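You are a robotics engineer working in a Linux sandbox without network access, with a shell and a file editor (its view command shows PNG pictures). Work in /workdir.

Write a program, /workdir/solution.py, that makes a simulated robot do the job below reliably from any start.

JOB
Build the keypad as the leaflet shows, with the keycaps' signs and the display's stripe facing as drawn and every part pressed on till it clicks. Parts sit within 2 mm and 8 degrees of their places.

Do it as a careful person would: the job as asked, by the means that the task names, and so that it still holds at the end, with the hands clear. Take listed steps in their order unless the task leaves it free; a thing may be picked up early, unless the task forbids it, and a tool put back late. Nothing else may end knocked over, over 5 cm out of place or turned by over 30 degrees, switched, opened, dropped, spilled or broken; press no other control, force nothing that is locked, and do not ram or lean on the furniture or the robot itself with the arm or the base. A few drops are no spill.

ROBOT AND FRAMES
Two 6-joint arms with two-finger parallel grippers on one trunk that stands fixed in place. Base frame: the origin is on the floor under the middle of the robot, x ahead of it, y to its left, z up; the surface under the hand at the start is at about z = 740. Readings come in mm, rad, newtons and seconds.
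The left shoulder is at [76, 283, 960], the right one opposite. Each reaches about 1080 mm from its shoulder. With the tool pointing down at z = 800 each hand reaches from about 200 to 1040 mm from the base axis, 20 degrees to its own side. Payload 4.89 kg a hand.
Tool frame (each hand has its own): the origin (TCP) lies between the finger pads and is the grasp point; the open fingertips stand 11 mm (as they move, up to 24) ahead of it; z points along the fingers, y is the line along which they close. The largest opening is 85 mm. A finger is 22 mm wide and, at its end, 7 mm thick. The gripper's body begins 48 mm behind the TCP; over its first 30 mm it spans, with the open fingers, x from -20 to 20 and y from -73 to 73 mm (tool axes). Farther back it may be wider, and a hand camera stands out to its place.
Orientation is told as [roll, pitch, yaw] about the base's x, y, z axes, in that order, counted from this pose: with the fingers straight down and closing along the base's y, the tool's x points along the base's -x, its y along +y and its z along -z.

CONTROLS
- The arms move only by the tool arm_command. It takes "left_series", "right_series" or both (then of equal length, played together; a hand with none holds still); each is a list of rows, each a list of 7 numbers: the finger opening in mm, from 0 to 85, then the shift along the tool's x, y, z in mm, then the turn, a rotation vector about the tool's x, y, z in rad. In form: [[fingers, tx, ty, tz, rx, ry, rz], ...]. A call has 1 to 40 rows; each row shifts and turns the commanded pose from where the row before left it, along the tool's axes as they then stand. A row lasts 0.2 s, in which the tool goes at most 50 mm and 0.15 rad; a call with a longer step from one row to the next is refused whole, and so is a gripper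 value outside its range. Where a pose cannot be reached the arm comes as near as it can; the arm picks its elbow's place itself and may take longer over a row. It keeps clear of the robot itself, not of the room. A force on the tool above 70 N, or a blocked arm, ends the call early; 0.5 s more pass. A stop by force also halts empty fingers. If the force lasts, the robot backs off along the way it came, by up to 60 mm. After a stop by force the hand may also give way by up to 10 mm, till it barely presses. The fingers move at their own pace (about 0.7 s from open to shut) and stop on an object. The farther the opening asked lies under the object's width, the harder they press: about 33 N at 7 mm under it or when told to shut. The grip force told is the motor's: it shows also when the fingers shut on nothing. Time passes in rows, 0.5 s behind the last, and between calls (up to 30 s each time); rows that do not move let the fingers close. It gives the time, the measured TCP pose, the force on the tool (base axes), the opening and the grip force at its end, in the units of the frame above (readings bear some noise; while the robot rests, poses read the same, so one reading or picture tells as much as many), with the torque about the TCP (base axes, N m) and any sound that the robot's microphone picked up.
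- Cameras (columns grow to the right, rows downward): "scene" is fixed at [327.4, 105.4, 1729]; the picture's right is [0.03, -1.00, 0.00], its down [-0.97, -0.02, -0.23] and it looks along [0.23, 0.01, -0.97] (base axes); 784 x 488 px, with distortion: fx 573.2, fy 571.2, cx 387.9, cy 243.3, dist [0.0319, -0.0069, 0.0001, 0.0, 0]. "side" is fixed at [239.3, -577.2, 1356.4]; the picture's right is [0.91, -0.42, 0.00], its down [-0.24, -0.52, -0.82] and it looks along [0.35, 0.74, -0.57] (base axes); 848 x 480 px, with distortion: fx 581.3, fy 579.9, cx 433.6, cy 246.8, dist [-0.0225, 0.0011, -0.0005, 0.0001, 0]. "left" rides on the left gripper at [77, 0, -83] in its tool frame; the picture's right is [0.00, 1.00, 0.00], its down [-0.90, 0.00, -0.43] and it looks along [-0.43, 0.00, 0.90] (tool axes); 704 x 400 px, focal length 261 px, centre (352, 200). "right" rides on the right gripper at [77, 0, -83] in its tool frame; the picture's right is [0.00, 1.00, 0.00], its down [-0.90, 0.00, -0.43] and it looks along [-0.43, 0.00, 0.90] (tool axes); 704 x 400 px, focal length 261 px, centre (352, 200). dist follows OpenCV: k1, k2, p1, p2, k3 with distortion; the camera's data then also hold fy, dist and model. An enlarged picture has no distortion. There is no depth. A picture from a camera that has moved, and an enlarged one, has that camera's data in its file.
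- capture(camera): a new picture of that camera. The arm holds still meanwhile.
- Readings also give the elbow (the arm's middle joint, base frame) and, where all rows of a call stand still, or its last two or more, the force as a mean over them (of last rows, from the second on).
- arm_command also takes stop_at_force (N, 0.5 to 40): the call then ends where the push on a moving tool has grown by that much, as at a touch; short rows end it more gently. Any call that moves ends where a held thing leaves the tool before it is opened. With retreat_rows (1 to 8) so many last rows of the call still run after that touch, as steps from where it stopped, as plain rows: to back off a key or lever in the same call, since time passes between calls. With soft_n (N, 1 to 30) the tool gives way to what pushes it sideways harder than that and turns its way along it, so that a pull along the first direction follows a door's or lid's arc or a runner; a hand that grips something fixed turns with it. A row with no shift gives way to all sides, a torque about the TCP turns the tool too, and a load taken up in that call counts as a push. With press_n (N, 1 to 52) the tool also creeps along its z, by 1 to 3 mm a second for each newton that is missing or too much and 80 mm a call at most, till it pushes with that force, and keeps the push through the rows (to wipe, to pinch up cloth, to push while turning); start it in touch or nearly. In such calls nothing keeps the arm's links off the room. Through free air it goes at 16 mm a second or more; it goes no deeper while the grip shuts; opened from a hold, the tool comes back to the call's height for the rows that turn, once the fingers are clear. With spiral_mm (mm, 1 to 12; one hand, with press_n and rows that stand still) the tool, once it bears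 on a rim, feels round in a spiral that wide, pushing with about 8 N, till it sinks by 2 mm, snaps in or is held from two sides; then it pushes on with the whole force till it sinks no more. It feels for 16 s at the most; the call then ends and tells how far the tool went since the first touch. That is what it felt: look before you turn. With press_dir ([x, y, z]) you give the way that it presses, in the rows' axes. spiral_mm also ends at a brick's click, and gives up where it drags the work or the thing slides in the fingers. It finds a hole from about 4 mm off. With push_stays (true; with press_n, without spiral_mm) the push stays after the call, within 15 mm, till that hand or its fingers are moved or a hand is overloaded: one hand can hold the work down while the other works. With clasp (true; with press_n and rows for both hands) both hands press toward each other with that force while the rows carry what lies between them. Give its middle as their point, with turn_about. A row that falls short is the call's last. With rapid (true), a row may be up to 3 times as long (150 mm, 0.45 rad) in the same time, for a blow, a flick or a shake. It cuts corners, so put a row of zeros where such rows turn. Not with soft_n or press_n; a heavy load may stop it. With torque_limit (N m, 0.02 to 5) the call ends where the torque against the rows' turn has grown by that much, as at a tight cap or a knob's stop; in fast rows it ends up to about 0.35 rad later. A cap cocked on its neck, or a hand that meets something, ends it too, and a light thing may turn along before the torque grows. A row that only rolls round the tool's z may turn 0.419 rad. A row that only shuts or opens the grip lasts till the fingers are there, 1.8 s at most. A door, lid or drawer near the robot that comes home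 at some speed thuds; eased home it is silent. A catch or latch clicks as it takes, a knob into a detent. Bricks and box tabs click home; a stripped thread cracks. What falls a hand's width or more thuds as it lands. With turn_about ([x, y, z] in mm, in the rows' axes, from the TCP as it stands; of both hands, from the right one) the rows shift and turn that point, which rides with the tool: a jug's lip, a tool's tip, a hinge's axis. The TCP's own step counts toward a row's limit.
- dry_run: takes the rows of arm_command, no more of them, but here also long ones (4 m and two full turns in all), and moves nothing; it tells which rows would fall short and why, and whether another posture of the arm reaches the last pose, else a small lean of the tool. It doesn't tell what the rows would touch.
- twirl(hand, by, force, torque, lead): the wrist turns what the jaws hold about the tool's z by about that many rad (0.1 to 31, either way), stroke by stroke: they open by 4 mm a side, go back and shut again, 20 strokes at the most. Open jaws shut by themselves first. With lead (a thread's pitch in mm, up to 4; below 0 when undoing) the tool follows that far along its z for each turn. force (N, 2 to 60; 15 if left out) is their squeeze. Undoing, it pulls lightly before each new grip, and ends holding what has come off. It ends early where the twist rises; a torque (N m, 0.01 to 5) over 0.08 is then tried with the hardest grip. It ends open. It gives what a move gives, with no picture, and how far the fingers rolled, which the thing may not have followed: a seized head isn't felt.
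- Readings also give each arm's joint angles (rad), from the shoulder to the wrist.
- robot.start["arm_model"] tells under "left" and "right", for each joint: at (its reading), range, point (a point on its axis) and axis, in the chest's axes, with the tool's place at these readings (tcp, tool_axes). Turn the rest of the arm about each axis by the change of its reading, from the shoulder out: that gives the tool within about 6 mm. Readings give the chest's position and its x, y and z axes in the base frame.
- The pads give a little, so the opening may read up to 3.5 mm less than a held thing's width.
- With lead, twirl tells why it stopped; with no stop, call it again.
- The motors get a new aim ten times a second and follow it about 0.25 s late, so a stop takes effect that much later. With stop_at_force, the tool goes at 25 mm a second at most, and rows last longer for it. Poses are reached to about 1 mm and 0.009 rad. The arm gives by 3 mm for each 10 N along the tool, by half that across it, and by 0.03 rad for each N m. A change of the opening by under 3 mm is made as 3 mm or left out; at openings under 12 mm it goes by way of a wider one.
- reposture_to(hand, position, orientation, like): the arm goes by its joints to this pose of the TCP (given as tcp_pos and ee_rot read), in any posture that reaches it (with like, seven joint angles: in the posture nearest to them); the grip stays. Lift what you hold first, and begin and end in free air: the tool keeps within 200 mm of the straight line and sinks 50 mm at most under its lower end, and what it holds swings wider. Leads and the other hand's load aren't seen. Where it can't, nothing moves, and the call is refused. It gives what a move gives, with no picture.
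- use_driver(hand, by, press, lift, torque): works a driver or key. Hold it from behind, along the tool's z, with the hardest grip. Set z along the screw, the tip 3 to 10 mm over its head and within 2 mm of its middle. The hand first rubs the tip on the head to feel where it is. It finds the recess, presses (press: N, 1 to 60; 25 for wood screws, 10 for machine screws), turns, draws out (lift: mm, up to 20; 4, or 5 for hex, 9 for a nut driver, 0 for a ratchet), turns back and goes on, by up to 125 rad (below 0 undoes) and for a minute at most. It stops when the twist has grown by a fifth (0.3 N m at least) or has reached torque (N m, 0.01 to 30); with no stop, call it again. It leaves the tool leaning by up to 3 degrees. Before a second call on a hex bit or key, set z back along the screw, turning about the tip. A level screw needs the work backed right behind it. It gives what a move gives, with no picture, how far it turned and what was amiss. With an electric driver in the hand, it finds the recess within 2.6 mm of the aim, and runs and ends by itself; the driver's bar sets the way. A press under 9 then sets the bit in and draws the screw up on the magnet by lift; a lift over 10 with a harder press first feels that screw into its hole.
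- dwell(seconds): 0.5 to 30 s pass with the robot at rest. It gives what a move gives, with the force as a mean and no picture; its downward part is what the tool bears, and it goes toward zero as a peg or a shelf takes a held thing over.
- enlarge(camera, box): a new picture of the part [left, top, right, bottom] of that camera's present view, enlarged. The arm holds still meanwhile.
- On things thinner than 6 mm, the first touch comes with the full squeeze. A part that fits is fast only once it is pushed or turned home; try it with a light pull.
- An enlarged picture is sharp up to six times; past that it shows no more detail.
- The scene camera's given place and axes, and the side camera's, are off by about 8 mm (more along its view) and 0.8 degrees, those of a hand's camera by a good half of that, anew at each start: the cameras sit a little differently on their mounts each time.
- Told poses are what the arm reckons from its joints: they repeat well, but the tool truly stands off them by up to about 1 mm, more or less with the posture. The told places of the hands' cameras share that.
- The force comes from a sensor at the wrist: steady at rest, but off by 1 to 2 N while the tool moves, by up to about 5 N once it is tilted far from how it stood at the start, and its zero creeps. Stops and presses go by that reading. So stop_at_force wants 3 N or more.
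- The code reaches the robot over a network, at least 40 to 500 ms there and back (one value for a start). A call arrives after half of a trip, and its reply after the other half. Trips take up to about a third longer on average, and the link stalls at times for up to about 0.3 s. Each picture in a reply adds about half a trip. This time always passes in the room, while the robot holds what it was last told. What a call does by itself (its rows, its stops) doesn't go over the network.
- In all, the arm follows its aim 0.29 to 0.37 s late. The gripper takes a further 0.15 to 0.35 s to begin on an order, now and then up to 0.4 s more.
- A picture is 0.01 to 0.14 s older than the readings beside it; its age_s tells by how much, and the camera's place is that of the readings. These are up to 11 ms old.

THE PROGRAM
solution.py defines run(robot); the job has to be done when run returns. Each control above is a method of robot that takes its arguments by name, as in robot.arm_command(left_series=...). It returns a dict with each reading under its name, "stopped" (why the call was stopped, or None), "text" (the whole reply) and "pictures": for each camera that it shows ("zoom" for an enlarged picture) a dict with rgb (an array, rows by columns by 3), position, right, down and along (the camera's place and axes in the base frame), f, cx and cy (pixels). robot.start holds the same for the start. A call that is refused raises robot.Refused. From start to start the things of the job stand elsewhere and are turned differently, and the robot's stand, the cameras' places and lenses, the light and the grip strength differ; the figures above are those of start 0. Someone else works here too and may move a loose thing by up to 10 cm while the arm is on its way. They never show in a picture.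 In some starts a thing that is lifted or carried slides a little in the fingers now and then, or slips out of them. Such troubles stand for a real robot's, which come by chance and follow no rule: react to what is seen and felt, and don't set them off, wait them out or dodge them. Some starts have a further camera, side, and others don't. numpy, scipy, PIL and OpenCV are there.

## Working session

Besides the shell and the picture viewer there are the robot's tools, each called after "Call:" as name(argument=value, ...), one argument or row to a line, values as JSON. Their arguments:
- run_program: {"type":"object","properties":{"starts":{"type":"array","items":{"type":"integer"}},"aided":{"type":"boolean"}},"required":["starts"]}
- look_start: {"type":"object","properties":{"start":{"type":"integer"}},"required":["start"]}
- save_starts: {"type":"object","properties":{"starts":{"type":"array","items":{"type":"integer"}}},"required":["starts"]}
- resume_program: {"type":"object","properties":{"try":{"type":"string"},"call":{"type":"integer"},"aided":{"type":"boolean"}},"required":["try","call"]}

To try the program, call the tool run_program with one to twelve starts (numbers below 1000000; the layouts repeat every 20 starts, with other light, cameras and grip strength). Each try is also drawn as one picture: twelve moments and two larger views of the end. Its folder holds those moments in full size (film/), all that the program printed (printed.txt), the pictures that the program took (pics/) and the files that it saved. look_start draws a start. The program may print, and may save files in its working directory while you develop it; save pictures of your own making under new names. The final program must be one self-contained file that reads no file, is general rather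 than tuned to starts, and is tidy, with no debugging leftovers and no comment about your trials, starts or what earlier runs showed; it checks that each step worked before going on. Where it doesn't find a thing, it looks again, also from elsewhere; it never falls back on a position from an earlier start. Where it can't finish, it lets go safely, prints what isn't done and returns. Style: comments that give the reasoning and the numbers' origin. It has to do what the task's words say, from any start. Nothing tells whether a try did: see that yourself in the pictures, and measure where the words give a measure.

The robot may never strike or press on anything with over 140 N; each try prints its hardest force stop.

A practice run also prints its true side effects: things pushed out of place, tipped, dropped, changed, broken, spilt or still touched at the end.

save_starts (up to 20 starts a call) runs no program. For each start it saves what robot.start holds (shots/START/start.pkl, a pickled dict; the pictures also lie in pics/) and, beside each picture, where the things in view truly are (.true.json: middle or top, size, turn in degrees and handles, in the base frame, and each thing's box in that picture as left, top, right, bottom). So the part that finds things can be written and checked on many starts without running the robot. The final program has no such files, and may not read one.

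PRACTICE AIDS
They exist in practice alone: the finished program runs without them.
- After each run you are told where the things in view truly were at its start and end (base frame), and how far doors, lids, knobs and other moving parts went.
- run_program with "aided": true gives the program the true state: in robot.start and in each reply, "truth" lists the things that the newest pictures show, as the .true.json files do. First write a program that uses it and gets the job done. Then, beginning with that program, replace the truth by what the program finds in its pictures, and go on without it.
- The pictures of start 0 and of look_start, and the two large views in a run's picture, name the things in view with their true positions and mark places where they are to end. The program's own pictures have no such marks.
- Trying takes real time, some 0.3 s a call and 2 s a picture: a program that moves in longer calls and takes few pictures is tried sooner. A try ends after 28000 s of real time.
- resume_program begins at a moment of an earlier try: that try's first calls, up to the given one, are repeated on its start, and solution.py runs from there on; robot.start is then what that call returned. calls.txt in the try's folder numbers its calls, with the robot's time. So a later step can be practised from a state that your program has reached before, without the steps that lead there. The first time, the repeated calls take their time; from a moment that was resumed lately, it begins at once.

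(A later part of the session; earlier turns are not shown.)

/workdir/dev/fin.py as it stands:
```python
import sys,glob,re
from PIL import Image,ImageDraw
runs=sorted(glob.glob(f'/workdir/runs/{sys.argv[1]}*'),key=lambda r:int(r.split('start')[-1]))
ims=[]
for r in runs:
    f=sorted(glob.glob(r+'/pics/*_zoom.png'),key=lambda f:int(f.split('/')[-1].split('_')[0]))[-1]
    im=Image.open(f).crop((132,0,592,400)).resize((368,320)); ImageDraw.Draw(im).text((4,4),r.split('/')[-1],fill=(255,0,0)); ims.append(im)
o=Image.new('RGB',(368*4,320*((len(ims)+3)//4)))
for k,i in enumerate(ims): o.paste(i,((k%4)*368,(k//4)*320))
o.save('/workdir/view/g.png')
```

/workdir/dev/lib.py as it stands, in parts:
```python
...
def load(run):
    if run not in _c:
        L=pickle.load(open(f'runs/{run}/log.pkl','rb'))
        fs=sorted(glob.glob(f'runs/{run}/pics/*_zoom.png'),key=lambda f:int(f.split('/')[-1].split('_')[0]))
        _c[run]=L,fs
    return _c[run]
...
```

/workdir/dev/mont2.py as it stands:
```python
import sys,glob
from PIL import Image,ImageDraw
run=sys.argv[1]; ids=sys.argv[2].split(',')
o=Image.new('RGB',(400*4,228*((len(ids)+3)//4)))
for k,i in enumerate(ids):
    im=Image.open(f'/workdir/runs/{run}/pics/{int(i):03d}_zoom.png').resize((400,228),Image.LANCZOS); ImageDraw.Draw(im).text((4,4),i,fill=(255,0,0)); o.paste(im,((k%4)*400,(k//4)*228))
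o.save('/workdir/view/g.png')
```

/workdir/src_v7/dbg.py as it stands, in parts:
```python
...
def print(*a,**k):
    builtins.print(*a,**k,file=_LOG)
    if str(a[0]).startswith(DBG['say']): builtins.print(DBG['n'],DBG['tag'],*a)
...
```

Call:
run_program(
  starts=[300,310,311,312,313,314,315,316,317,318,319],
)

```text
start 300: the program ran to its end; ended at 663 s after 499 calls; force stops 0; side effects: none; picture: runs/042_start300/film.png
truly, at the start (base frame, mm): keypad case middle [516.0, -12.0, 756.0], turned 179.0 degrees; key switch middle [546.0, 353.0, 748.0], turned 155.0 degrees; key switch middle [575.0, 97.0, 748.0], turned -66.0 degrees; key switch middle [509.0, 254.0, 748.0], turned 119.0 degrees; key switch middle [733.0, 48.0, 748.0], turned -95.0 degrees; key switch middle [645.0, 86.0, 748.0], turned 75.0 degrees; key switch middle [479.0, 77.0, 748.0], turned -161.0 degrees; key switch middle [719.0, -49.0, 748.0], turned 6.0 degrees; key switch middle [525.0, 181.0, 748.0], turned 65.0 degrees; red keycap middle [722.0, -108.0, 745.0], turned -48.0 degrees; yellow keycap middle [769.0, -149.0, 745.0], turned 36.0 degrees; white keycap middle [719.0, 199.0, 745.0], turned -30.0 degrees; purple keycap middle [690.0, 91.0, 745.0], turned -5.0 degrees; blue keycap middle [672.0, -116.0, 745.0], turned -5.0 degrees; orange keycap middle [603.0, -141.0, 745.0], turned 50.0 degrees; green keycap middle [566.0, -211.0, 745.0], turned -14.0 degrees
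truly, at the end (base frame, mm): keypad case middle [414.0, -16.0, 756.0], turned -178.0 degrees; key switch middle [373.0, 18.0, 763.0], turned -178.0 degrees; key switch middle [373.0, -10.0, 763.0], turned -88.0 degrees; key switch middle [400.0, 19.0, 763.0], turned 92.0 degrees; key switch middle [427.0, -8.0, 763.0], turned -88.0 degrees; key switch middle [427.0, 20.0, 763.0], turned 92.0 degrees; key switch middle [400.0, -9.0, 763.0], turned -88.0 degrees; key switch middle [454.0, -7.0, 763.0], turned 2.0 degrees; key switch middle [454.0, 21.0, 763.0], turned 92.0 degrees; red keycap middle [454.0, -7.0, 771.0], turned -88.0 degrees; yellow keycap middle [427.0, -8.0, 771.0], turned -178.0 degrees; white keycap middle [400.0, -9.0, 771.0], turned 2.0 degrees; purple keycap middle [373.0, -10.0, 771.0], turned 2.0 degrees; blue keycap middle [454.0, 21.0, 771.0], turned -178.0 degrees; orange keycap middle [427.0, 20.0, 771.0], turned -179.0 degrees; green keycap middle [400.0, 19.0, 771.0], turned -178.0 degrees
497 right knob The keypad is built.

start 310: the program ran to its end; ended at 725 s after 490 calls; force stops 0; side effects: none; picture: runs/042_start310/film.png
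truly, at the start (base frame, mm): keypad case middle [544.0, -89.0, 756.0], turned -92.0 degrees; key switch middle [703.0, -48.0, 748.0], turned -111.0 degrees; key switch middle [441.0, 231.0, 748.0], turned -20.0 degrees; key switch middle [555.0, 67.0, 748.0], turned 164.0 degrees; key switch middle [514.0, -201.0, 748.0], turned -27.0 degrees; key switch middle [454.0, -47.0, 748.0], turned 112.0 degrees; key switch middle [694.0, 124.0, 748.0], turned 48.0 degrees; key switch middle [493.0, 120.0, 748.0], turned 176.0 degrees; key switch middle [446.0, -189.0, 748.0], turned 87.0 degrees; red keycap middle [537.0, -373.0, 745.0], turned 13.0 degrees; yellow keycap middle [451.0, -94.0, 745.0], turned 138.0 degrees; white keycap middle [484.0, -338.0, 745.0], turned -13.0 degrees; purple keycap middle [642.0, -168.0, 745.0], turned 39.0 degrees; blue keycap middle [637.0, -22.0, 745.0], turned 92.0 degrees; orange keycap middle [436.0, -404.0, 745.0], turned 46.0 degrees; green keycap middle [505.0, 21.0, 745.0], turned 19.0 degrees
truly, at the end (base frame, mm): keypad case middle [544.0, -89.0, 756.0], turned -92.0 degrees; key switch middle [534.0, -129.0, 763.0], turned -2.0 degrees; key switch middle [506.0, -128.0, 763.0], turned -92.0 degrees; key switch middle [510.0, -47.0, 763.0], turned 88.0 degrees; key switch middle [537.0, -75.0, 763.0], turned 87.0 degrees; key switch middle [538.0, -48.0, 763.0], turned 178.0 degrees; key switch middle [507.0, -101.0, 763.0], turned -2.0 degrees; key switch middle [509.0, -74.0, 763.0], turned 87.0 degrees; key switch middle [535.0, -102.0, 763.0], turned 178.0 degrees; red keycap middle [538.0, -48.0, 771.0], turned 88.0 degrees; yellow keycap middle [537.0, -75.0, 771.0], turned -93.0 degrees; white keycap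 middle [535.0, -102.0, 771.0], turned 88.0 degrees; purple keycap middle [534.0, -129.0, 771.0], turned 88.0 degrees; blue keycap middle [510.0, -47.0, 771.0], turned -93.0 degrees; orange keycap middle [509.0, -74.0, 771.0], turned -92.0 degrees; green keycap middle [507.0, -101.0, 771.0], turned -92.0 degrees
488 right knob The keypad is built.

start 311: the program ran to its end; ended at 820 s after 605 calls; force stops 0; side effects: none; picture: runs/042_start311/film.png
truly, at the start (base frame, mm): keypad case middle [550.0, -7.0, 756.0], turned -89.0 degrees; key switch middle [423.0, 183.0, 748.0], turned -60.0 degrees; key switch middle [650.0, 222.0, 748.0], turned 102.0 degrees; key switch middle [516.0, 294.0, 748.0], turned -83.0 degrees; key switch middle [664.0, -155.0, 748.0], turned -91.0 degrees; key switch middle [713.0, 223.0, 748.0], turned 78.0 degrees; key switch middle [688.0, 14.0, 748.0], turned 104.0 degrees; key switch middle [601.0, 131.0, 748.0], turned 26.0 degrees; key switch middle [545.0, 118.0, 748.0], turned 39.0 degrees; red keycap middle [708.0, -59.0, 745.0], turned -42.0 degrees; yellow keycap middle [403.0, -58.0, 745.0], turned -40.0 degrees; white keycap middle [560.0, -123.0, 745.0], turned 166.0 degrees; purple keycap middle [424.0, -18.0, 745.0], turned -52.0 degrees; blue keycap middle [521.0, -389.0, 745.0], turned 158.0 degrees; orange keycap middle [676.0, -105.0, 745.0], turned 7.0 degrees; green keycap middle [502.0, -201.0, 745.0], turned 26.0 degrees
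truly, at the end (base frame, mm): keypad case middle [550.0, -7.0, 756.0], turned -89.0 degrees; key switch middle [513.0, 32.0, 763.0], turned -89.0 degrees; key switch middle [514.0, 5.0, 763.0], turned 1.0 degrees; key switch middle [515.0, -49.0, 763.0], turned -179.0 degrees; key switch middle [542.0, 6.0, 763.0], turned 0.0 degrees; key switch middle [514.0, -22.0, 763.0], turned 1.0 degrees; key switch middle [541.0, 33.0, 763.0], turned -179.0 degrees; key switch middle [543.0, -48.0, 763.0], turned -89.0 degrees; key switch middle [542.0, -21.0, 763.0], turned 1.0 degrees; red keycap middle [541.0, 33.0, 771.0], turned 1.0 degrees; yellow keycap middle [542.0, 6.0, 771.0], turned -88.0 degrees; white keycap middle [542.0, -21.0, 771.0], turned -89.0 degrees; purple keycap middle [543.0, -48.0, 771.0], turned 91.0 degrees; blue keycap middle [513.0, 32.0, 771.0], turned -89.0 degrees; orange keycap middle [514.0, 5.0, 771.0], turned -89.0 degrees; green keycap middle [514.0, -22.0, 771.0], turned -89.0 degrees
603 right knob The keypad is built.

start 312: the program ran to its end; ended at 660 s after 510 calls; force stops 0; side effects: none; picture: runs/042_start312/film.png
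truly, at the start (base frame, mm): keypad case middle [656.0, -10.0, 756.0], turned -80.0 degrees; key switch middle [689.0, -128.0, 748.0], turned -42.0 degrees; key switch middle [675.0, 241.0, 748.0], turned 49.0 degrees; key switch middle [487.0, -1.0, 748.0], turned 161.0 degrees; key switch middle [776.0, 302.0, 748.0], turned 18.0 degrees; key switch middle [544.0, -15.0, 748.0], turned 132.0 degrees; key switch middle [630.0, 242.0, 748.0], turned -36.0 degrees; key switch middle [527.0, 262.0, 748.0], turned 159.0 degrees; key switch middle [484.0, 86.0, 748.0], turned -168.0 degrees; red keycap middle [771.0, -128.0, 745.0], turned -176.0 degrees; yellow keycap middle [500.0, -73.0, 745.0], turned 121.0 degrees; white keycap middle [772.0, 135.0, 745.0], turned 158.0 degrees; purple keycap middle [604.0, -151.0, 745.0], turned 99.0 degrees; blue keycap middle [842.0, -284.0, 745.0], turned -10.0 degrees; orange keycap middle [686.0, -402.0, 745.0], turned -151.0 degrees; green keycap middle [703.0, -321.0, 745.0], turned -158.0 degrees
truly, at the end (base frame, mm): keypad case middle [655.0, -10.0, 756.0], turned -80.0 degrees; key switch middle [645.0, 2.0, 763.0], turned 10.0 degrees; key switch middle [613.0, 24.0, 763.0], turned 10.0 degrees; key switch middle [650.0, -25.0, 763.0], turned -170.0 degrees; key switch middle [627.0, -56.0, 763.0], turned -81.0 degrees; key switch middle [641.0, 28.0, 763.0], turned -170.0 degrees; key switch middle [618.0, -3.0, 763.0], turned -80.0 degrees; key switch middle [622.0, -29.0, 763.0], turned 100.0 degrees; key switch middle [654.0, -51.0, 763.0], turned 100.0 degrees; red keycap middle [641.0, 28.0, 771.0], turned -80.0 degrees; yellow keycap middle [645.0, 2.0, 771.0], turned -80.0 degrees; white keycap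 middle [650.0, -25.0, 771.0], turned 100.0 degrees; purple keycap middle [654.0, -51.0, 771.0], turned 100.0 degrees; blue keycap middle [613.0, 24.0, 771.0], turned -80.0 degrees; orange keycap middle [618.0, -3.0, 771.0], turned -81.0 degrees; green keycap middle [622.0, -29.0, 771.0], turned -80.0 degrees
508 right knob The keypad is built.

start 313: the program ran to its end; ended at 619 s after 500 calls; force stops 0; side effects: none; picture: runs/042_start313/film.png
truly, at the start (base frame, mm): keypad case middle [595.0, 90.0, 756.0], turned -85.0 degrees; key switch middle [356.0, 73.0, 748.0], turned 75.0 degrees; key switch middle [413.0, 100.0, 748.0], turned 2.0 degrees; key switch middle [533.0, 347.0, 748.0], turned -178.0 degrees; key switch middle [688.0, -78.0, 748.0], turned 141.0 degrees; key switch middle [575.0, 416.0, 748.0], turned -130.0 degrees; key switch middle [450.0, 165.0, 748.0], turned 19.0 degrees; key switch middle [643.0, -66.0, 748.0], turned 159.0 degrees; key switch middle [655.0, 244.0, 748.0], turned 70.0 degrees; red keycap middle [540.0, -51.0, 745.0], turned -90.0 degrees; yellow keycap middle [684.0, -121.0, 745.0], turned 165.0 degrees; white keycap middle [499.0, 196.0, 745.0], turned -116.0 degrees; purple keycap middle [635.0, -256.0, 745.0], turned 76.0 degrees; blue keycap middle [505.0, 63.0, 745.0], turned 155.0 degrees; orange keycap middle [445.0, -94.0, 745.0], turned 42.0 degrees; green keycap middle [551.0, -215.0, 745.0], turned -27.0 degrees
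truly, at the end (base frame, mm): keypad case middle [595.0, 90.0, 756.0], turned -85.0 degrees; key switch middle [558.0, 100.0, 763.0], turned 5.0 degrees; key switch middle [555.0, 127.0, 763.0], turned -85.0 degrees; key switch middle [560.0, 73.0, 763.0], turned 95.0 degrees; key switch middle [586.0, 103.0, 763.0], turned -175.0 degrees; key switch middle [563.0, 46.0, 763.0], turned 96.0 degrees; key switch middle [588.0, 76.0, 763.0], turned -85.0 degrees; key switch middle [583.0, 129.0, 763.0], turned -84.0 degrees; key switch middle [591.0, 49.0, 763.0], turned 6.0 degrees; red keycap middle [583.0, 129.0, 771.0], turned -175.0 degrees; yellow keycap middle [586.0, 103.0, 771.0], turned -84.0 degrees; white keycap middle [588.0, 76.0, 771.0], turned -175.0 degrees; purple keycap middle [591.0, 49.0, 771.0], turned 95.0 degrees; blue keycap middle [555.0, 127.0, 771.0], turned -85.0 degrees; orange keycap middle [558.0, 100.0, 771.0], turned -84.0 degrees; green keycap middle [560.0, 73.0, 771.0], turned -85.0 degrees
498 right knob The keypad is built.

start 314: the program ran to its end; ended at 936 s after 643 calls; force stops 0; side effects: none; picture: runs/042_start314/film.png
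truly, at the start (base frame, mm): keypad case middle [582.0, 58.0, 756.0], turned 115.0 degrees; key switch middle [730.0, 5.0, 748.0], turned 40.0 degrees; key switch middle [523.0, 249.0, 748.0], turned -15.0 degrees; key switch middle [657.0, 226.0, 748.0], turned 97.0 degrees; key switch middle [472.0, 65.0, 748.0], turned 105.0 degrees; key switch middle [748.0, 53.0, 748.0], turned -81.0 degrees; key switch middle [581.0, -85.0, 748.0], turned 145.0 degrees; key switch middle [516.0, 185.0, 748.0], turned 158.0 degrees; key switch middle [580.0, 296.0, 748.0], turned -144.0 degrees; red keycap middle [557.0, -123.0, 745.0], turned 166.0 degrees; yellow keycap middle [718.0, -190.0, 745.0], turned 113.0 degrees; white keycap middle [731.0, 142.0, 745.0], turned 16.0 degrees; purple keycap middle [586.0, -268.0, 745.0], turned -56.0 degrees; blue keycap middle [539.0, -179.0, 745.0], turned 157.0 degrees; orange keycap middle [626.0, 181.0, 745.0], turned -83.0 degrees; green keycap middle [470.0, 152.0, 745.0], turned -179.0 degrees
truly, at the end (base frame, mm): keypad case middle [581.0, 58.0, 756.0], turned 115.0 degrees; key switch middle [594.0, 49.0, 763.0], turned 113.0 degrees; key switch middle [608.0, 85.0, 763.0], turned -65.0 degrees; key switch middle [620.0, 61.0, 763.0], turned 24.0 degrees; key switch middle [572.0, 98.0, 763.0], turned 25.0 degrees; key switch middle [583.0, 73.0, 763.0], turned 25.0 degrees; key switch middle [606.0, 24.0, 763.0], turned -155.0 degrees; key switch middle [631.0, 36.0, 763.0], turned 115.0 degrees; key switch middle [597.0, 110.0, 763.0], turned 115.0 degrees; red keycap middle [606.0, 24.0, 771.0], turned -65.0 degrees; yellow keycap middle [594.0, 49.0, 771.0], turned 114.0 degrees; white keycap middle [583.0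, 73.0, 771.0], turned -65.0 degrees; purple keycap middle [572.0, 98.0, 771.0], turned 115.0 degrees; blue keycap middle [631.0, 36.0, 771.0], turned 114.0 degrees; orange keycap middle [620.0, 61.0, 771.0], turned 114.0 degrees; green keycap middle [608.0, 85.0, 771.0], turned 115.0 degrees
641 right knob The keypad is built.

start 315: the program ran to its end; ended at 697 s after 515 calls; force stops 0; side effects: none; picture: runs/042_start315/film.png
truly, at the start (base frame, mm): keypad case middle [670.0, -27.0, 756.0], turned 74.0 degrees; key switch middle [652.0, 204.0, 748.0], turned 79.0 degrees; key switch middle [558.0, 370.0, 748.0], turned -163.0 degrees; key switch middle [532.0, 68.0, 748.0], turned -122.0 degrees; key switch middle [704.0, 255.0, 748.0], turned 91.0 degrees; key switch middle [641.0, 168.0, 748.0], turned 81.0 degrees; key switch middle [578.0, 122.0, 748.0], turned -158.0 degrees; key switch middle [773.0, 292.0, 748.0], turned 59.0 degrees; key switch middle [491.0, 270.0, 748.0], turned -79.0 degrees; red keycap middle [458.0, 37.0, 745.0], turned -42.0 degrees; yellow keycap middle [662.0, -325.0, 745.0], turned -156.0 degrees; white keycap middle [501.0, -92.0, 745.0], turned -32.0 degrees; purple keycap middle [424.0, -59.0, 745.0], turned -175.0 degrees; blue keycap middle [460.0, -16.0, 745.0], turned -92.0 degrees; orange keycap middle [550.0, -226.0, 745.0], turned 61.0 degrees; green keycap middle [485.0, 134.0, 745.0], turned -178.0 degrees
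truly, at the end (base frame, mm): keypad case middle [670.0, -27.0, 756.0], turned 74.0 degrees; key switch middle [689.0, 9.0, 763.0], turned -17.0 degrees; key switch middle [716.0, 1.0, 763.0], turned 73.0 degrees; key switch middle [666.0, -68.0, 763.0], turned 163.0 degrees; key switch middle [693.0, -76.0, 763.0], turned -16.0 degrees; key switch middle [681.0, -17.0, 763.0], turned 73.0 degrees; key switch middle [674.0, -43.0, 763.0], turned 74.0 degrees; key switch middle [701.0, -50.0, 763.0], turned -16.0 degrees; key switch middle [708.0, -24.0, 763.0], turned 163.0 degrees; red keycap middle [666.0, -68.0, 771.0], turned -106.0 degrees; yellow keycap middle [674.0, -43.0, 771.0], turned 74.0 degrees; white keycap middle [681.0, -17.0, 771.0], turned -16.0 degrees; purple keycap middle [689.0, 9.0, 771.0], turned -107.0 degrees; blue keycap middle [693.0, -76.0, 771.0], turned 74.0 degrees; orange keycap middle [701.0, -50.0, 771.0], turned 74.0 degrees; green keycap middle [708.0, -24.0, 771.0], turned 73.0 degrees
513 right knob The keypad is built.

start 316: the program ran to its end; ended at 760 s after 508 calls; force stops 0; side effects: none; picture: runs/042_start316/film.png
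truly, at the start (base frame, mm): keypad case middle [441.0, 100.0, 756.0], turned 105.0 degrees; key switch middle [548.0, 84.0, 748.0], turned -24.0 degrees; key switch middle [659.0, 165.0, 748.0], turned -20.0 degrees; key switch middle [352.0, -40.0, 748.0], turned 95.0 degrees; key switch middle [431.0, -96.0, 748.0], turned 131.0 degrees; key switch middle [549.0, 31.0, 748.0], turned -167.0 degrees; key switch middle [520.0, 278.0, 748.0], turned -71.0 degrees; key switch middle [419.0, 231.0, 748.0], turned 17.0 degrees; key switch middle [620.0, 146.0, 748.0], turned -5.0 degrees; red keycap middle [484.0, -135.0, 745.0], turned 84.0 degrees; yellow keycap middle [575.0, -115.0, 745.0], turned 146.0 degrees; white keycap middle [681.0, 20.0, 745.0], turned 130.0 degrees; purple keycap middle [603.0, 21.0, 745.0], turned -57.0 degrees; blue keycap middle [475.0, -349.0, 745.0], turned 93.0 degrees; orange keycap middle [694.0, -128.0, 745.0], turned 115.0 degrees; green keycap middle [588.0, -352.0, 745.0], turned 67.0 degrees
truly, at the end (base frame, mm): keypad case middle [440.0, 100.0, 756.0], turned 105.0 degrees; key switch middle [437.0, 141.0, 763.0], turned -75.0 degrees; key switch middle [464.0, 148.0, 763.0], turned -75.0 degrees; key switch middle [452.0, 89.0, 763.0], turned -165.0 degrees; key switch middle [444.0, 115.0, 763.0], turned -165.0 degrees; key switch middle [459.0, 63.0, 763.0], turned -75.0 degrees; key switch middle [472.0, 122.0, 763.0], turned -165.0 degrees; key switch middle [486.0, 70.0, 763.0], turned -75.0 degrees; key switch middle [479.0, 96.0, 763.0], turned -75.0 degrees; red keycap middle [459.0, 63.0, 771.0], turned -165.0 degrees; yellow keycap middle [452.0, 89.0, 771.0], turned 105.0 degrees; white keycap middle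 [444.0, 115.0, 771.0], turned -165.0 degrees; purple keycap middle [437.0, 141.0, 771.0], turned 105.0 degrees; blue keycap middle [486.0, 70.0, 771.0], turned 105.0 degrees; orange keycap middle [479.0, 96.0, 771.0], turned 105.0 degrees; green keycap middle [472.0, 122.0, 771.0], turned 105.0 degrees
506 right knob The keypad is built.

start 317: the program ran to its end; ended at 621 s after 499 calls; force stops 0; side effects: none; picture: runs/042_start317/film.png
truly, at the start (base frame, mm): keypad case middle [457.0, 156.0, 756.0], turned 78.0 degrees; key switch middle [573.0, 278.0, 748.0], turned -141.0 degrees; key switch middle [656.0, 194.0, 748.0], turned 133.0 degrees; key switch middle [707.0, 50.0, 748.0], turned -101.0 degrees; key switch middle [353.0, 6.0, 748.0], turned 54.0 degrees; key switch middle [593.0, 209.0, 748.0], turned -36.0 degrees; key switch middle [533.0, 285.0, 748.0], turned -39.0 degrees; key switch middle [613.0, -15.0, 748.0], turned 175.0 degrees; key switch middle [693.0, 121.0, 748.0], turned 155.0 degrees; red keycap middle [411.0, -230.0, 745.0], turned 107.0 degrees; yellow keycap middle [563.0, -390.0, 745.0], turned -97.0 degrees; white keycap middle [617.0, -165.0, 745.0], turned -120.0 degrees; purple keycap middle [408.0, -128.0, 745.0], turned 59.0 degrees; blue keycap middle [604.0, -74.0, 745.0], turned -41.0 degrees; orange keycap middle [556.0, -237.0, 745.0], turned -44.0 degrees; green keycap middle [495.0, -295.0, 745.0], turned 85.0 degrees
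truly, at the end (base frame, mm): keypad case middle [456.0, 156.0, 756.0], turned 78.0 degrees; key switch middle [488.0, 135.0, 763.0], turned 78.0 degrees; key switch middle [494.0, 161.0, 763.0], turned 78.0 degrees; key switch middle [466.0, 167.0, 763.0], turned -12.0 degrees; key switch middle [455.0, 114.0, 763.0], turned 78.0 degrees; key switch middle [472.0, 194.0, 763.0], turned -102.0 degrees; key switch middle [482.0, 108.0, 763.0], turned -102.0 degrees; key switch middle [461.0, 141.0, 763.0], turned -101.0 degrees; key switch middle [499.0, 188.0, 763.0], turned 78.0 degrees; red keycap middle [455.0, 114.0, 771.0], turned 168.0 degrees; yellow keycap middle [461.0, 141.0, 771.0], turned 78.0 degrees; white keycap middle [466.0, 167.0, 771.0], turned -12.0 degrees; purple keycap middle [472.0, 194.0, 771.0], turned 78.0 degrees; blue keycap middle [482.0, 108.0, 771.0], turned 78.0 degrees; orange keycap middle [488.0, 135.0, 771.0], turned 78.0 degrees; green keycap middle [494.0, 161.0, 771.0], turned 78.0 degrees
497 right knob The keypad is built.

start 318: the program ran to its end; ended at 795 s after 523 calls; force stops 0; side effects: none; picture: runs/042_start318/film.png
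truly, at the start (base frame, mm): keypad case middle [612.0, -26.0, 756.0], turned -89.0 degrees; key switch middle [518.0, 167.0, 748.0], turned 17.0 degrees; key switch middle [528.0, 98.0, 748.0], turned -120.0 degrees; key switch middle [623.0, 197.0, 748.0], turned -169.0 degrees; key switch middle [567.0, 174.0, 748.0], turned 18.0 degrees; key switch middle [572.0, 94.0, 748.0], turned -118.0 degrees; key switch middle [448.0, 38.0, 748.0], turned -83.0 degrees; key switch middle [566.0, -191.0, 748.0], turned 125.0 degrees; key switch middle [483.0, -74.0, 748.0], turned -31.0 degrees; red keycap middle [519.0, -135.0, 745.0], turned -60.0 degrees; yellow keycap middle [611.0, -329.0, 745.0], turned -172.0 degrees; white keycap middle [618.0, -285.0, 745.0], turned -160.0 degrees; purple keycap middle [730.0, -66.0, 745.0], turned 80.0 degrees; blue keycap middle [450.0, -32.0, 745.0], turned 136.0 degrees; orange keycap middle [737.0, -378.0, 745.0], turned -74.0 degrees; green keycap middle [482.0, -332.0, 745.0], turned 96.0 degrees
truly, at the end (base frame, mm): keypad case middle [611.0, -26.0, 756.0], turned -89.0 degrees; key switch middle [576.0, -40.0, 763.0], turned -89.0 degrees; key switch middle [574.0, 14.0, 763.0], turned -179.0 degrees; key switch middle [576.0, -67.0, 763.0], turned 92.0 degrees; key switch middle [575.0, -13.0, 763.0], turned -89.0 degrees; key switch middle [604.0, -67.0, 763.0], turned -178.0 degrees; key switch middle [604.0, -40.0, 763.0], turned 1.0 degrees; key switch middle [603.0, -13.0, 763.0], turned -178.0 degrees; key switch middle [602.0, 14.0, 763.0], turned 1.0 degrees; red keycap middle [602.0, 14.0, 771.0], turned 2.0 degrees; yellow keycap middle [603.0, -13.0, 771.0], turned -89.0 degrees; white keycap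 middle [604.0, -40.0, 771.0], turned -89.0 degrees; purple keycap middle [604.0, -67.0, 771.0], turned 92.0 degrees; blue keycap middle [574.0, 14.0, 771.0], turned -89.0 degrees; orange keycap middle [575.0, -13.0, 771.0], turned -88.0 degrees; green keycap middle [576.0, -40.0, 771.0], turned -89.0 degrees
521 right knob The keypad is built.

start 319: the program ran to its end; ended at 1053 s after 638 calls; force stops 0; side effects: none; picture: runs/042_start319/film.png
truly, at the start (base frame, mm): keypad case middle [680.0, -17.0, 756.0], turned -87.0 degrees; key switch middle [766.0, 75.0, 748.0], turned 147.0 degrees; key switch middle [513.0, 75.0, 748.0], turned -5.0 degrees; key switch middle [598.0, 249.0, 748.0], turned 39.0 degrees; key switch middle [658.0, 302.0, 748.0], turned -126.0 degrees; key switch middle [523.0, -21.0, 748.0], turned 163.0 degrees; key switch middle [623.0, 118.0, 748.0], turned -132.0 degrees; key switch middle [447.0, 150.0, 748.0], turned 100.0 degrees; key switch middle [723.0, 218.0, 748.0], turned 128.0 degrees; red keycap middle [578.0, 5.0, 745.0], turned 125.0 degrees; yellow keycap middle [778.0, -115.0, 745.0], turned -65.0 degrees; white keycap middle [576.0, 116.0, 745.0], turned 55.0 degrees; purple keycap middle [494.0, 129.0, 745.0], turned -42.0 degrees; blue keycap middle [701.0, -198.0, 745.0], turned 9.0 degrees; orange keycap middle [626.0, -254.0, 745.0], turned -1.0 degrees; green keycap middle [557.0, 73.0, 745.0], turned 81.0 degrees
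truly, at the end (base frame, mm): keypad case middle [679.0, -18.0, 756.0], turned -86.0 degrees; key switch middle [671.0, -5.0, 763.0], turned 93.0 degrees; key switch middle [674.0, -59.0, 763.0], turned -86.0 degrees; key switch middle [643.0, -6.0, 763.0], turned -86.0 degrees; key switch middle [646.0, -60.0, 763.0], turned -176.0 degrees; key switch middle [669.0, 22.0, 763.0], turned -176.0 degrees; key switch middle [672.0, -32.0, 763.0], turned -175.0 degrees; key switch middle [644.0, -33.0, 763.0], turned -176.0 degrees; key switch middle [641.0, 20.0, 763.0], turned 4.0 degrees; red keycap middle [669.0, 22.0, 771.0], turned 94.0 degrees; yellow keycap middle [671.0, -5.0, 771.0], turned -86.0 degrees; white keycap middle [672.0, -32.0, 771.0], turned 3.0 degrees; purple keycap middle [674.0, -59.0, 771.0], turned -86.0 degrees; blue keycap middle [641.0, 20.0, 771.0], turned -87.0 degrees; orange keycap middle [643.0, -6.0, 771.0], turned -86.0 degrees; green keycap middle [644.0, -33.0, 771.0], turned -87.0 degrees
636 right knob The keypad is built.
```

```bash
cd /workdir; for r in runs/042_*; do echo "== $r"; grep -h "EVENT\|slipped\|no longer" $r/log.txt | cut -c1-200 | head -40; done; python3 dev/fin.py 042_
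```

```text
== runs/042_start300
EVENT final [0.78 0.93 0.98 0.79 0.96 0.95 1.   1.   1.   0.82 0.35]
EVENT final [0.76]
== runs/042_start310
EVENT top press 1.4
EVENT top pressed 0.5 0
EVENT final [0.95 1.   0.98 0.73 1.   1.   1.   1.   0.78 0.82 0.76]
== runs/042_start311
EVENT lost [ 524.91 -186.89  789.3 ]
A part has slipped out of the right hand; it will be looked for.
EVENT examined [ 524.  -256.   748.4] (522.1 -254.7 750.6 | 89.1 34.5 18.8) 0.77 0.73
EVENT snatch (523.1 -257.4 745.7 | -0.0 -14.3 109.3) 0.8 [-14.32  65.     0.52  -4.    -4.     0.71   2.61  -0.65  10.  ] 21.3 2.6
EVENT put down (520.0 -200.0 740.4 | -0.0 65.0 -90.0) 6.1 11.5
EVENT examined [ 520.  -208.   748.4] (520.2 -207.4 748.9 | -0.7 -0.2 21.9) 0.84 0.77
EVENT top press 1.3
EVENT top pressed 0.3 0
EVENT slid (-0.5 0.0 -6.9 | -0.2 -0.1 -29.8) (1.5 -0.2 -6.9 | -0.2 -0.1 -29.8) 0.57
The knob no longer sits as it was gripped; it will be taken anew.
EVENT put down (580.0 -140.0 740.4 | 0.0 0.0 -90.0) 6.9 6.9
EVENT examined [ 580.  -140.   748.4] (580.0 -139.7 748.5 | 0.2 -0.5 -14.0) 0.78 0.76
EVENT top press 1.6
EVENT top pressed 0.3 0
EVENT final [0.97 1.   0.8  0.95 1.   1.   0.81 0.89 0.98 0.79 0.79]
== runs/042_start312
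EVENT final [0.94 1.   0.76 0.95 0.96 0.85 0.71 0.85 0.91 0.85 0.82]
== runs/042_start313
EVENT final [0.95 1.   0.93 0.98 0.98 0.85 0.81 0.7  1.   0.85 0.79]
== runs/042_start314
EVENT take failed
EVENT take failed
EVENT take failed
EVENT examined [556.   44.  770.6] (558.6 44.7 767.5 | -77.0 8.1 -67.9) 0.31 -0.06
EVENT examined [526.51 110.39 748.  ] (519.9 107.8 748.2 | -97.8 9.6 23.3) 0.2 -0.5
EVENT examined [584.   76.  770.6] (581.6 86.1 769.1 | -43.2 84.4 -107.1) 0.4 -0.06
EVENT examined [556.   48.  770.6] (555.3 44.5 777.2 | -166.2 80.9 -142.3) 0.31 -0.09
EVENT rival knob [0.56 0.16] [-0.12  0.1 ] 41.4
EVENT examined [240. 148. 748.] (206.1 166.4 757.4 | -109.9 -9.3 68.3) 0.16 0.56
EVENT rival knob [0.18 0.14] [-0.48  0.11] 3.5
EVENT examined [ 240. -132.  748.] (229.9 -128.0 754.0 | -109.1 21.1 45.2) 0.14 0.18
EVENT rival knob [1.11 0.23] [-0.01  0.35] 16.6
EVENT examined [240. 384. 748.] (212.1 380.0 748.9 | -8.1 -43.7 158.3) 0.23 1.11
EVENT examined [526.51 110.39 748.  ] (518.3 106.7 749.9 | -48.7 77.9 -114.9) 0.23 -0.5
EVENT examined [364. -80. 748.] (362.8 -77.7 745.2 | -1.5 -0.9 -179.9) 0.98 0.73
EVENT snatch (362.7 -77.2 742.2 | 0.9 0.0 90.1) 0.6 [ 0.   -1.47  0.    0.5  -3.    0.61  1.99 -0.93 10.  ] 17.9 2.0
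EVENT put down (400.0 -80.0 739.9 | 0.0 1.5 -90.0) 2.4 2.0
EVENT examined [400.  -80.  747.9] (401.6 -80.4 744.9 | -0.4 -0.2 -92.8) 0.93 0.73
EVENT final [0.85 1.   0.98 0.85 0.94 0.95 0.98 0.75 0.82 0.68 0.53]
== runs/042_start315
EVENT top press 1.6
EVENT top pressed 0.4 0
EVENT final [1.   1.   0.89 1.   1.   0.79 0.88 0.95 0.81 0.5  0.62]
== runs/042_start316
EVENT lost [442.63 174.02 789.9 ]
A part has slipped out of the left hand; it will be looked for.
EVENT rival display [0.52 0.69] [-0.45  0.23] 5.6
EVENT rival knob [0.52 0.69] [-0.6   0.28] 2.5
EVENT rival red keycap [0.52 0.69] [-0.36  0.39] 2.2
EVENT rival yellow keycap [0.52 0.69] [-0.43  0.34] 2.3
EVENT rival white keycap [0.52 0.69] [0.11 0.43] 1.2
EVENT rival purple keycap [0.52 0.69] [-0.45  0.37] 2.3
EVENT rival blue keycap [0.52 0.69] [-0.44  0.38] 1.7
EVENT rival orange keycap [0.52 0.69] [-0.44  0.35] 2.1
EVENT rival green keycap [0.52 0.69] [-0.43  0.34] 2.5
EVENT rival black keycap [0.52 0.69] [-0.32  0.35] 1.8
EVENT examined [428. 204. 748.] (429.7 205.3 747.2 | -0.3 1.6 -0.2) 0.69 0.52
EVENT final [1.   1.   0.57 0.53 1.   0.98 1.   0.96 0.79 0.74 0.65]
== runs/042_start317
EVENT final [0.87 1.   0.87 1.   1.   0.88 0.91 1.   0.86 0.47 0.74]
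EVENT final [0.44]
EVENT final [0.76]
== runs/042_start318
EVENT lost [ 519.63 -136.08  789.5 ]
A part has slipped out of the right hand; it will be looked for.
EVENT examined [ 532.  -152.   748.7] (530.3 -154.2 746.4 | 0.7 -0.7 35.0) 0.91 0.92
EVENT lost [602.95 -39.95 790.1 ]
A part has slipped out of the right hand; it will be looked for.
EVENT rival knob [0.5  0.96] [-0.26  0.43] 27.5
EVENT rival purple keycap [0.5  0.96] [-0.43  0.63] 27.2
EVENT rival blue keycap [0.5  0.96] [-0.29  0.74] 27.0
EVENT rival orange keycap [0.5  0.96] [-0.3   0.75] 27.0
EVENT rival green keycap [0.5  0.96] [-0.63  1.  ] 26.9
EVENT rival black keycap [0.5  0.96] [-0.26  0.3 ] 18.7
EVENT examined [604.  -40.  771.3] (604.5 -39.6 773.3 | 0.3 -0.1 -89.6) 0.96 0.5
EVENT top press 0.6
EVENT top pressed -0.7 0
EVENT final [1.   1.   1.   1.   0.98 0.89 0.83 0.89 0.93 0.88 0.85]
== runs/042_start319
EVENT lost [589.5  16.5 789.6]
A part has slipped out of the left hand; it will be looked for.
EVENT rival display [0.51 0.66] [-0.21  0.21] 13.6
EVENT rival knob [0.51 0.66] [-0.56  0.21] 1.1
EVENT rival red keycap [0.51 0.66] [-0.41  0.31] 0.3
EVENT rival yellow keycap [0.51 0.66] [-0.43  0.36] 1.5
EVENT rival white keycap [0.51 0.66] [0.08 0.4 ] 1.1
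EVENT rival purple keycap [0.51 0.66] [-0.38  0.26] 4.1
EVENT rival blue keycap [0.51 0.66] [-0.4  0.3] 1.8
EVENT rival orange keycap [0.51 0.66] [-0.4   0.29] 3.9
EVENT rival green keycap [0.51 0.66] [-0.4   0.31] 3.5
EVENT rival black keycap [0.51 0.66] [0.17 0.38] 2.5
EVENT examined [700. 164. 748.] (702.6 166.3 746.5 | -128.3 -1.2 -41.1) 0.66 0.51
EVENT push (685.6 156.5 751.7 | 0.0 0.0 30.0) (709.9 170.5 751.7 | 0.0 0.0 30.0) -4.5
EVENT rival display [0.51 0.78] [-0.24  0.2 ] 14.5
EVENT rival knob [0.51 0.78] [-0.54  0.25] 5.3
EVENT rival red keycap [0.51 0.78] [-0.37  0.28] 3.4
EVENT rival yellow keycap [0.51 0.78] [-0.42  0.29] 3.3
EVENT rival white keycap [0.51 0.78] [0.11 0.38] 2.6
EVENT rival purple keycap [0.51 0.78] [-0.39  0.26] 3.0
EVENT rival blue keycap [0.51 0.78] [-0.44  0.32] 3.6
EVENT rival orange keycap [0.51 0.78] [-0.43  0.32] 3.2
EVENT rival green keycap [0.51 0.78] [-0.42  0.28] 3.4
EVENT rival black keycap [0.51 0.78] [0.05 0.41] 3.4
EVENT examined [708. 168. 748.] (708.3 168.7 746.8 | -119.8 0.0 -41.9) 0.78 0.51
EVENT push (690.7 158.5 751.6 | 0.0 0.0 30.0) (714.9 172.5 751.6 | 0.0 0.0 30.0) -4.5
EVENT rival display [0.55 0.73] [-0.25  0.2 ] 18.0
EVENT rival knob [0.55 0.73] [-0.57  0.19] 1.1
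EVENT rival red keycap [0.55 0.73] [-0.39  0.26] 3.6
EVENT rival yellow keycap [0.55 0.73] [-0.43  0.32] 1.9
EVENT rival white keycap [0.55 0.73] [0.09 0.33] 1.5
EVENT rival purple keycap [0.55 0.73] [-0.45  0.33] 1.2
EVENT rival blue keycap [0.55 0.73] [-0.41  0.26] 3.4
EVENT rival orange keycap [0.55 0.73] [-0.42  0.28] 2.1
EVENT rival green keycap [0.55 0.73] [-0.4   0.24] 3.2
EVENT rival black keycap [0.55 0.73] [0.09 0.3 ] 0.4
EVENT examined [716. 172. 748.] (715.7 173.8 746.3 | -119.8 -0.5 -42.9) 0.73 0.55
EVENT push (734.3 173.8 753.2 | 0.0 0.0 0.0) (706.3 173.8 753.2 | 0.0 0.0 0.0) -4.0
EVENT rival display [0.44 0.79] [-0.32  0.16] 5.2
EVENT rival knob [0.44 0.79] [-0.52  0.23] 1.7
```

View /workdir/view/g.png

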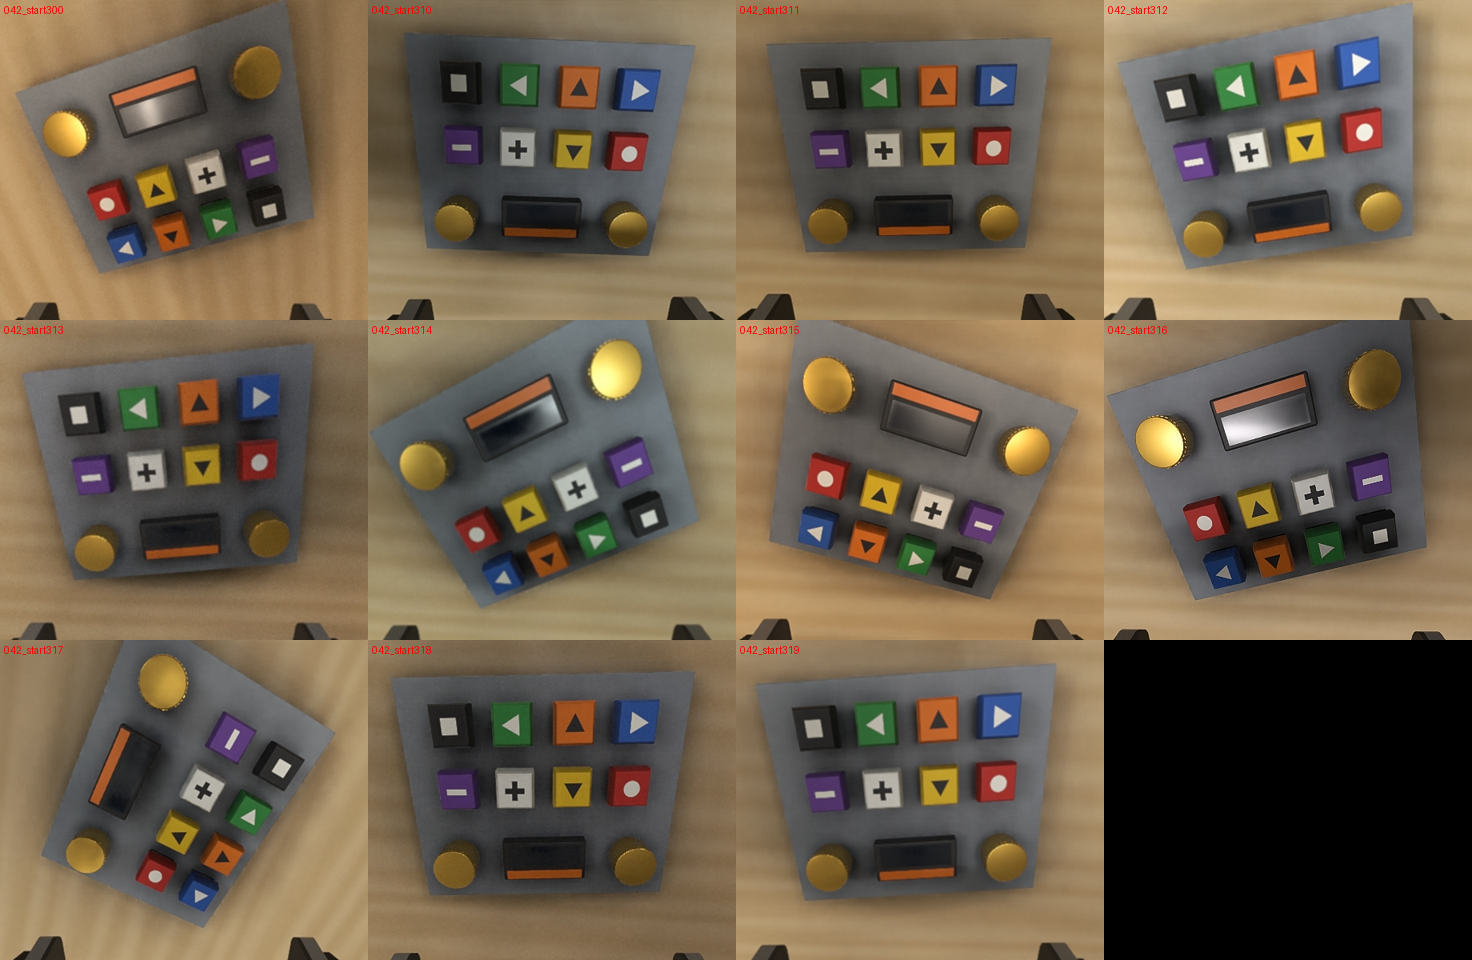

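```bash
cd /workdir; python3 dev/mont2.py 041_start300 643,645,647,649,651,653,655,657,659,661,664,666,668,684,686,688,690,692,695,697,708,710,712,714,716,718,721,733; python3 - <<'E'
import json
for i in (643,645,647,649,651,653,655,657,659,661,664,666,668,684,686,688,690,692,695,697):
    j=json.load(open(f'/workdir/runs/041_start300/pics/{i:03d}_zoom.json')); print(i,j['position'],j['f'])
E
grep -n "" runs/041_start300/calls.txt | sed -n 590,680p | cut -d: -f2- | paste - - - -
```

```text
643 [466.6, -11.8, 1034.8] 339.2
645 [467.3, -12.3, 1155.4] 339.1
647 [478.3, -10.1, 935.1] 417.4
649 [505.4, -45.8, 935.0] 417.4
651 [505.5, 25.6, 935.0] 417.4
653 [468.9, -10.3, 1035.9] 339.2
655 [486.7, -113.8, 1055.6] 417.4
657 [487.5, 30.1, 1055.7] 417.4
659 [569.5, 13.0, 908.4] 469.6
661 [448.2, -29.8, 908.3] 469.5
664 [537.7, -122.9, 908.5] 469.6
666 [522.7, -69.8, 908.4] 469.6
668 [467.1, -11.7, 1035.0] 339.2
684 [467.9, -12.9, 1035.4] 339.2
686 [474.2, -76.4, 1055.6] 417.4
688 [473.7, 67.9, 1056.2] 417.4
690 [526.4, 69.6, 907.9] 469.5
692 [426.0, -12.1, 908.3] 469.6
695 [540.9, -70.0, 908.1] 469.6
697 [501.1, -25.4, 907.2] 469.6
590 813.1 s enlarge	591 815.1 s arm_command	592 815.3 s enlarge	593 818.3 s arm_command
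594 818.5 s enlarge	595 823.3 s arm_command	596 823.5 s enlarge	597 826.4 s arm_command
598 826.6 s enlarge	599 829.4 s arm_command	600 829.5 s enlarge	601 834.1 s arm_command
602 834.2 s enlarge	603 837.8 s arm_command	604 838.0 s enlarge	605 841.9 s arm_command
606 842.1 s enlarge	607 846.1 s arm_command	608 846.3 s enlarge	609 847.6 s arm_command
610 847.8 s enlarge	611 855.3 s arm_command	612 855.5 s enlarge	613 857.3 s arm_command
614 861.6 s arm_command	615 862.6 s arm_command	616 863.7 s arm_command	617 864.7 s arm_command
618 865.8 s arm_command	619 866.8 s arm_command	620 867.7 s arm_command	621 868.8 s arm_command
622 869.8 s arm_command	623 870.8 s arm_command	624 871.8 s arm_command	625 872.8 s arm_command
626 873.8 s arm_command	627 875.4 s arm_command	628 875.6 s enlarge	629 878.4 s arm_command
630 878.6 s enlarge	631 883.1 s arm_command	632 883.3 s enlarge	633 886.2 s arm_command
634 886.4 s enlarge	635 890.3 s arm_command	636 890.5 s enlarge	637 894.4 s arm_command
638 894.6 s enlarge	639 896.3 s arm_command	640 896.5 s enlarge	641 908.7 s arm_command
642 909.9 s arm_command	643 912.5 s arm_command	644 913.5 s arm_command	645 914.9 s arm_command
646 916.1 s arm_command	647 917.3 s arm_command	648 919.1 s arm_command	649 920.1 s arm_command
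650 921.9 s arm_command	651 922.1 s enlarge	652 924.9 s arm_command	653 925.1 s enlarge
654 929.6 s arm_command	655 929.8 s enlarge	656 933.2 s arm_command	657 933.4 s enlarge
658 937.4 s arm_command	659 937.5 s enlarge	660 941.4 s arm_command	661 941.6 s enlarge
662 943.1 s arm_command	663 943.3 s enlarge	664 955.0 s arm_command	665 956.2 s arm_command
666 958.8 s arm_command	667 959.8 s arm_command	668 960.8 s arm_command	669 962.5 s arm_command
670 963.6 s arm_command	671 964.8 s arm_command	672 966.2 s arm_command	673 967.2 s arm_command
674 972.6 s arm_command	675 972.8 s enlarge	676 975.6 s arm_command	677 975.8 s enlarge
678 980.3 s arm_command	679 980.5 s enlarge	680 983.8 s arm_command	
```

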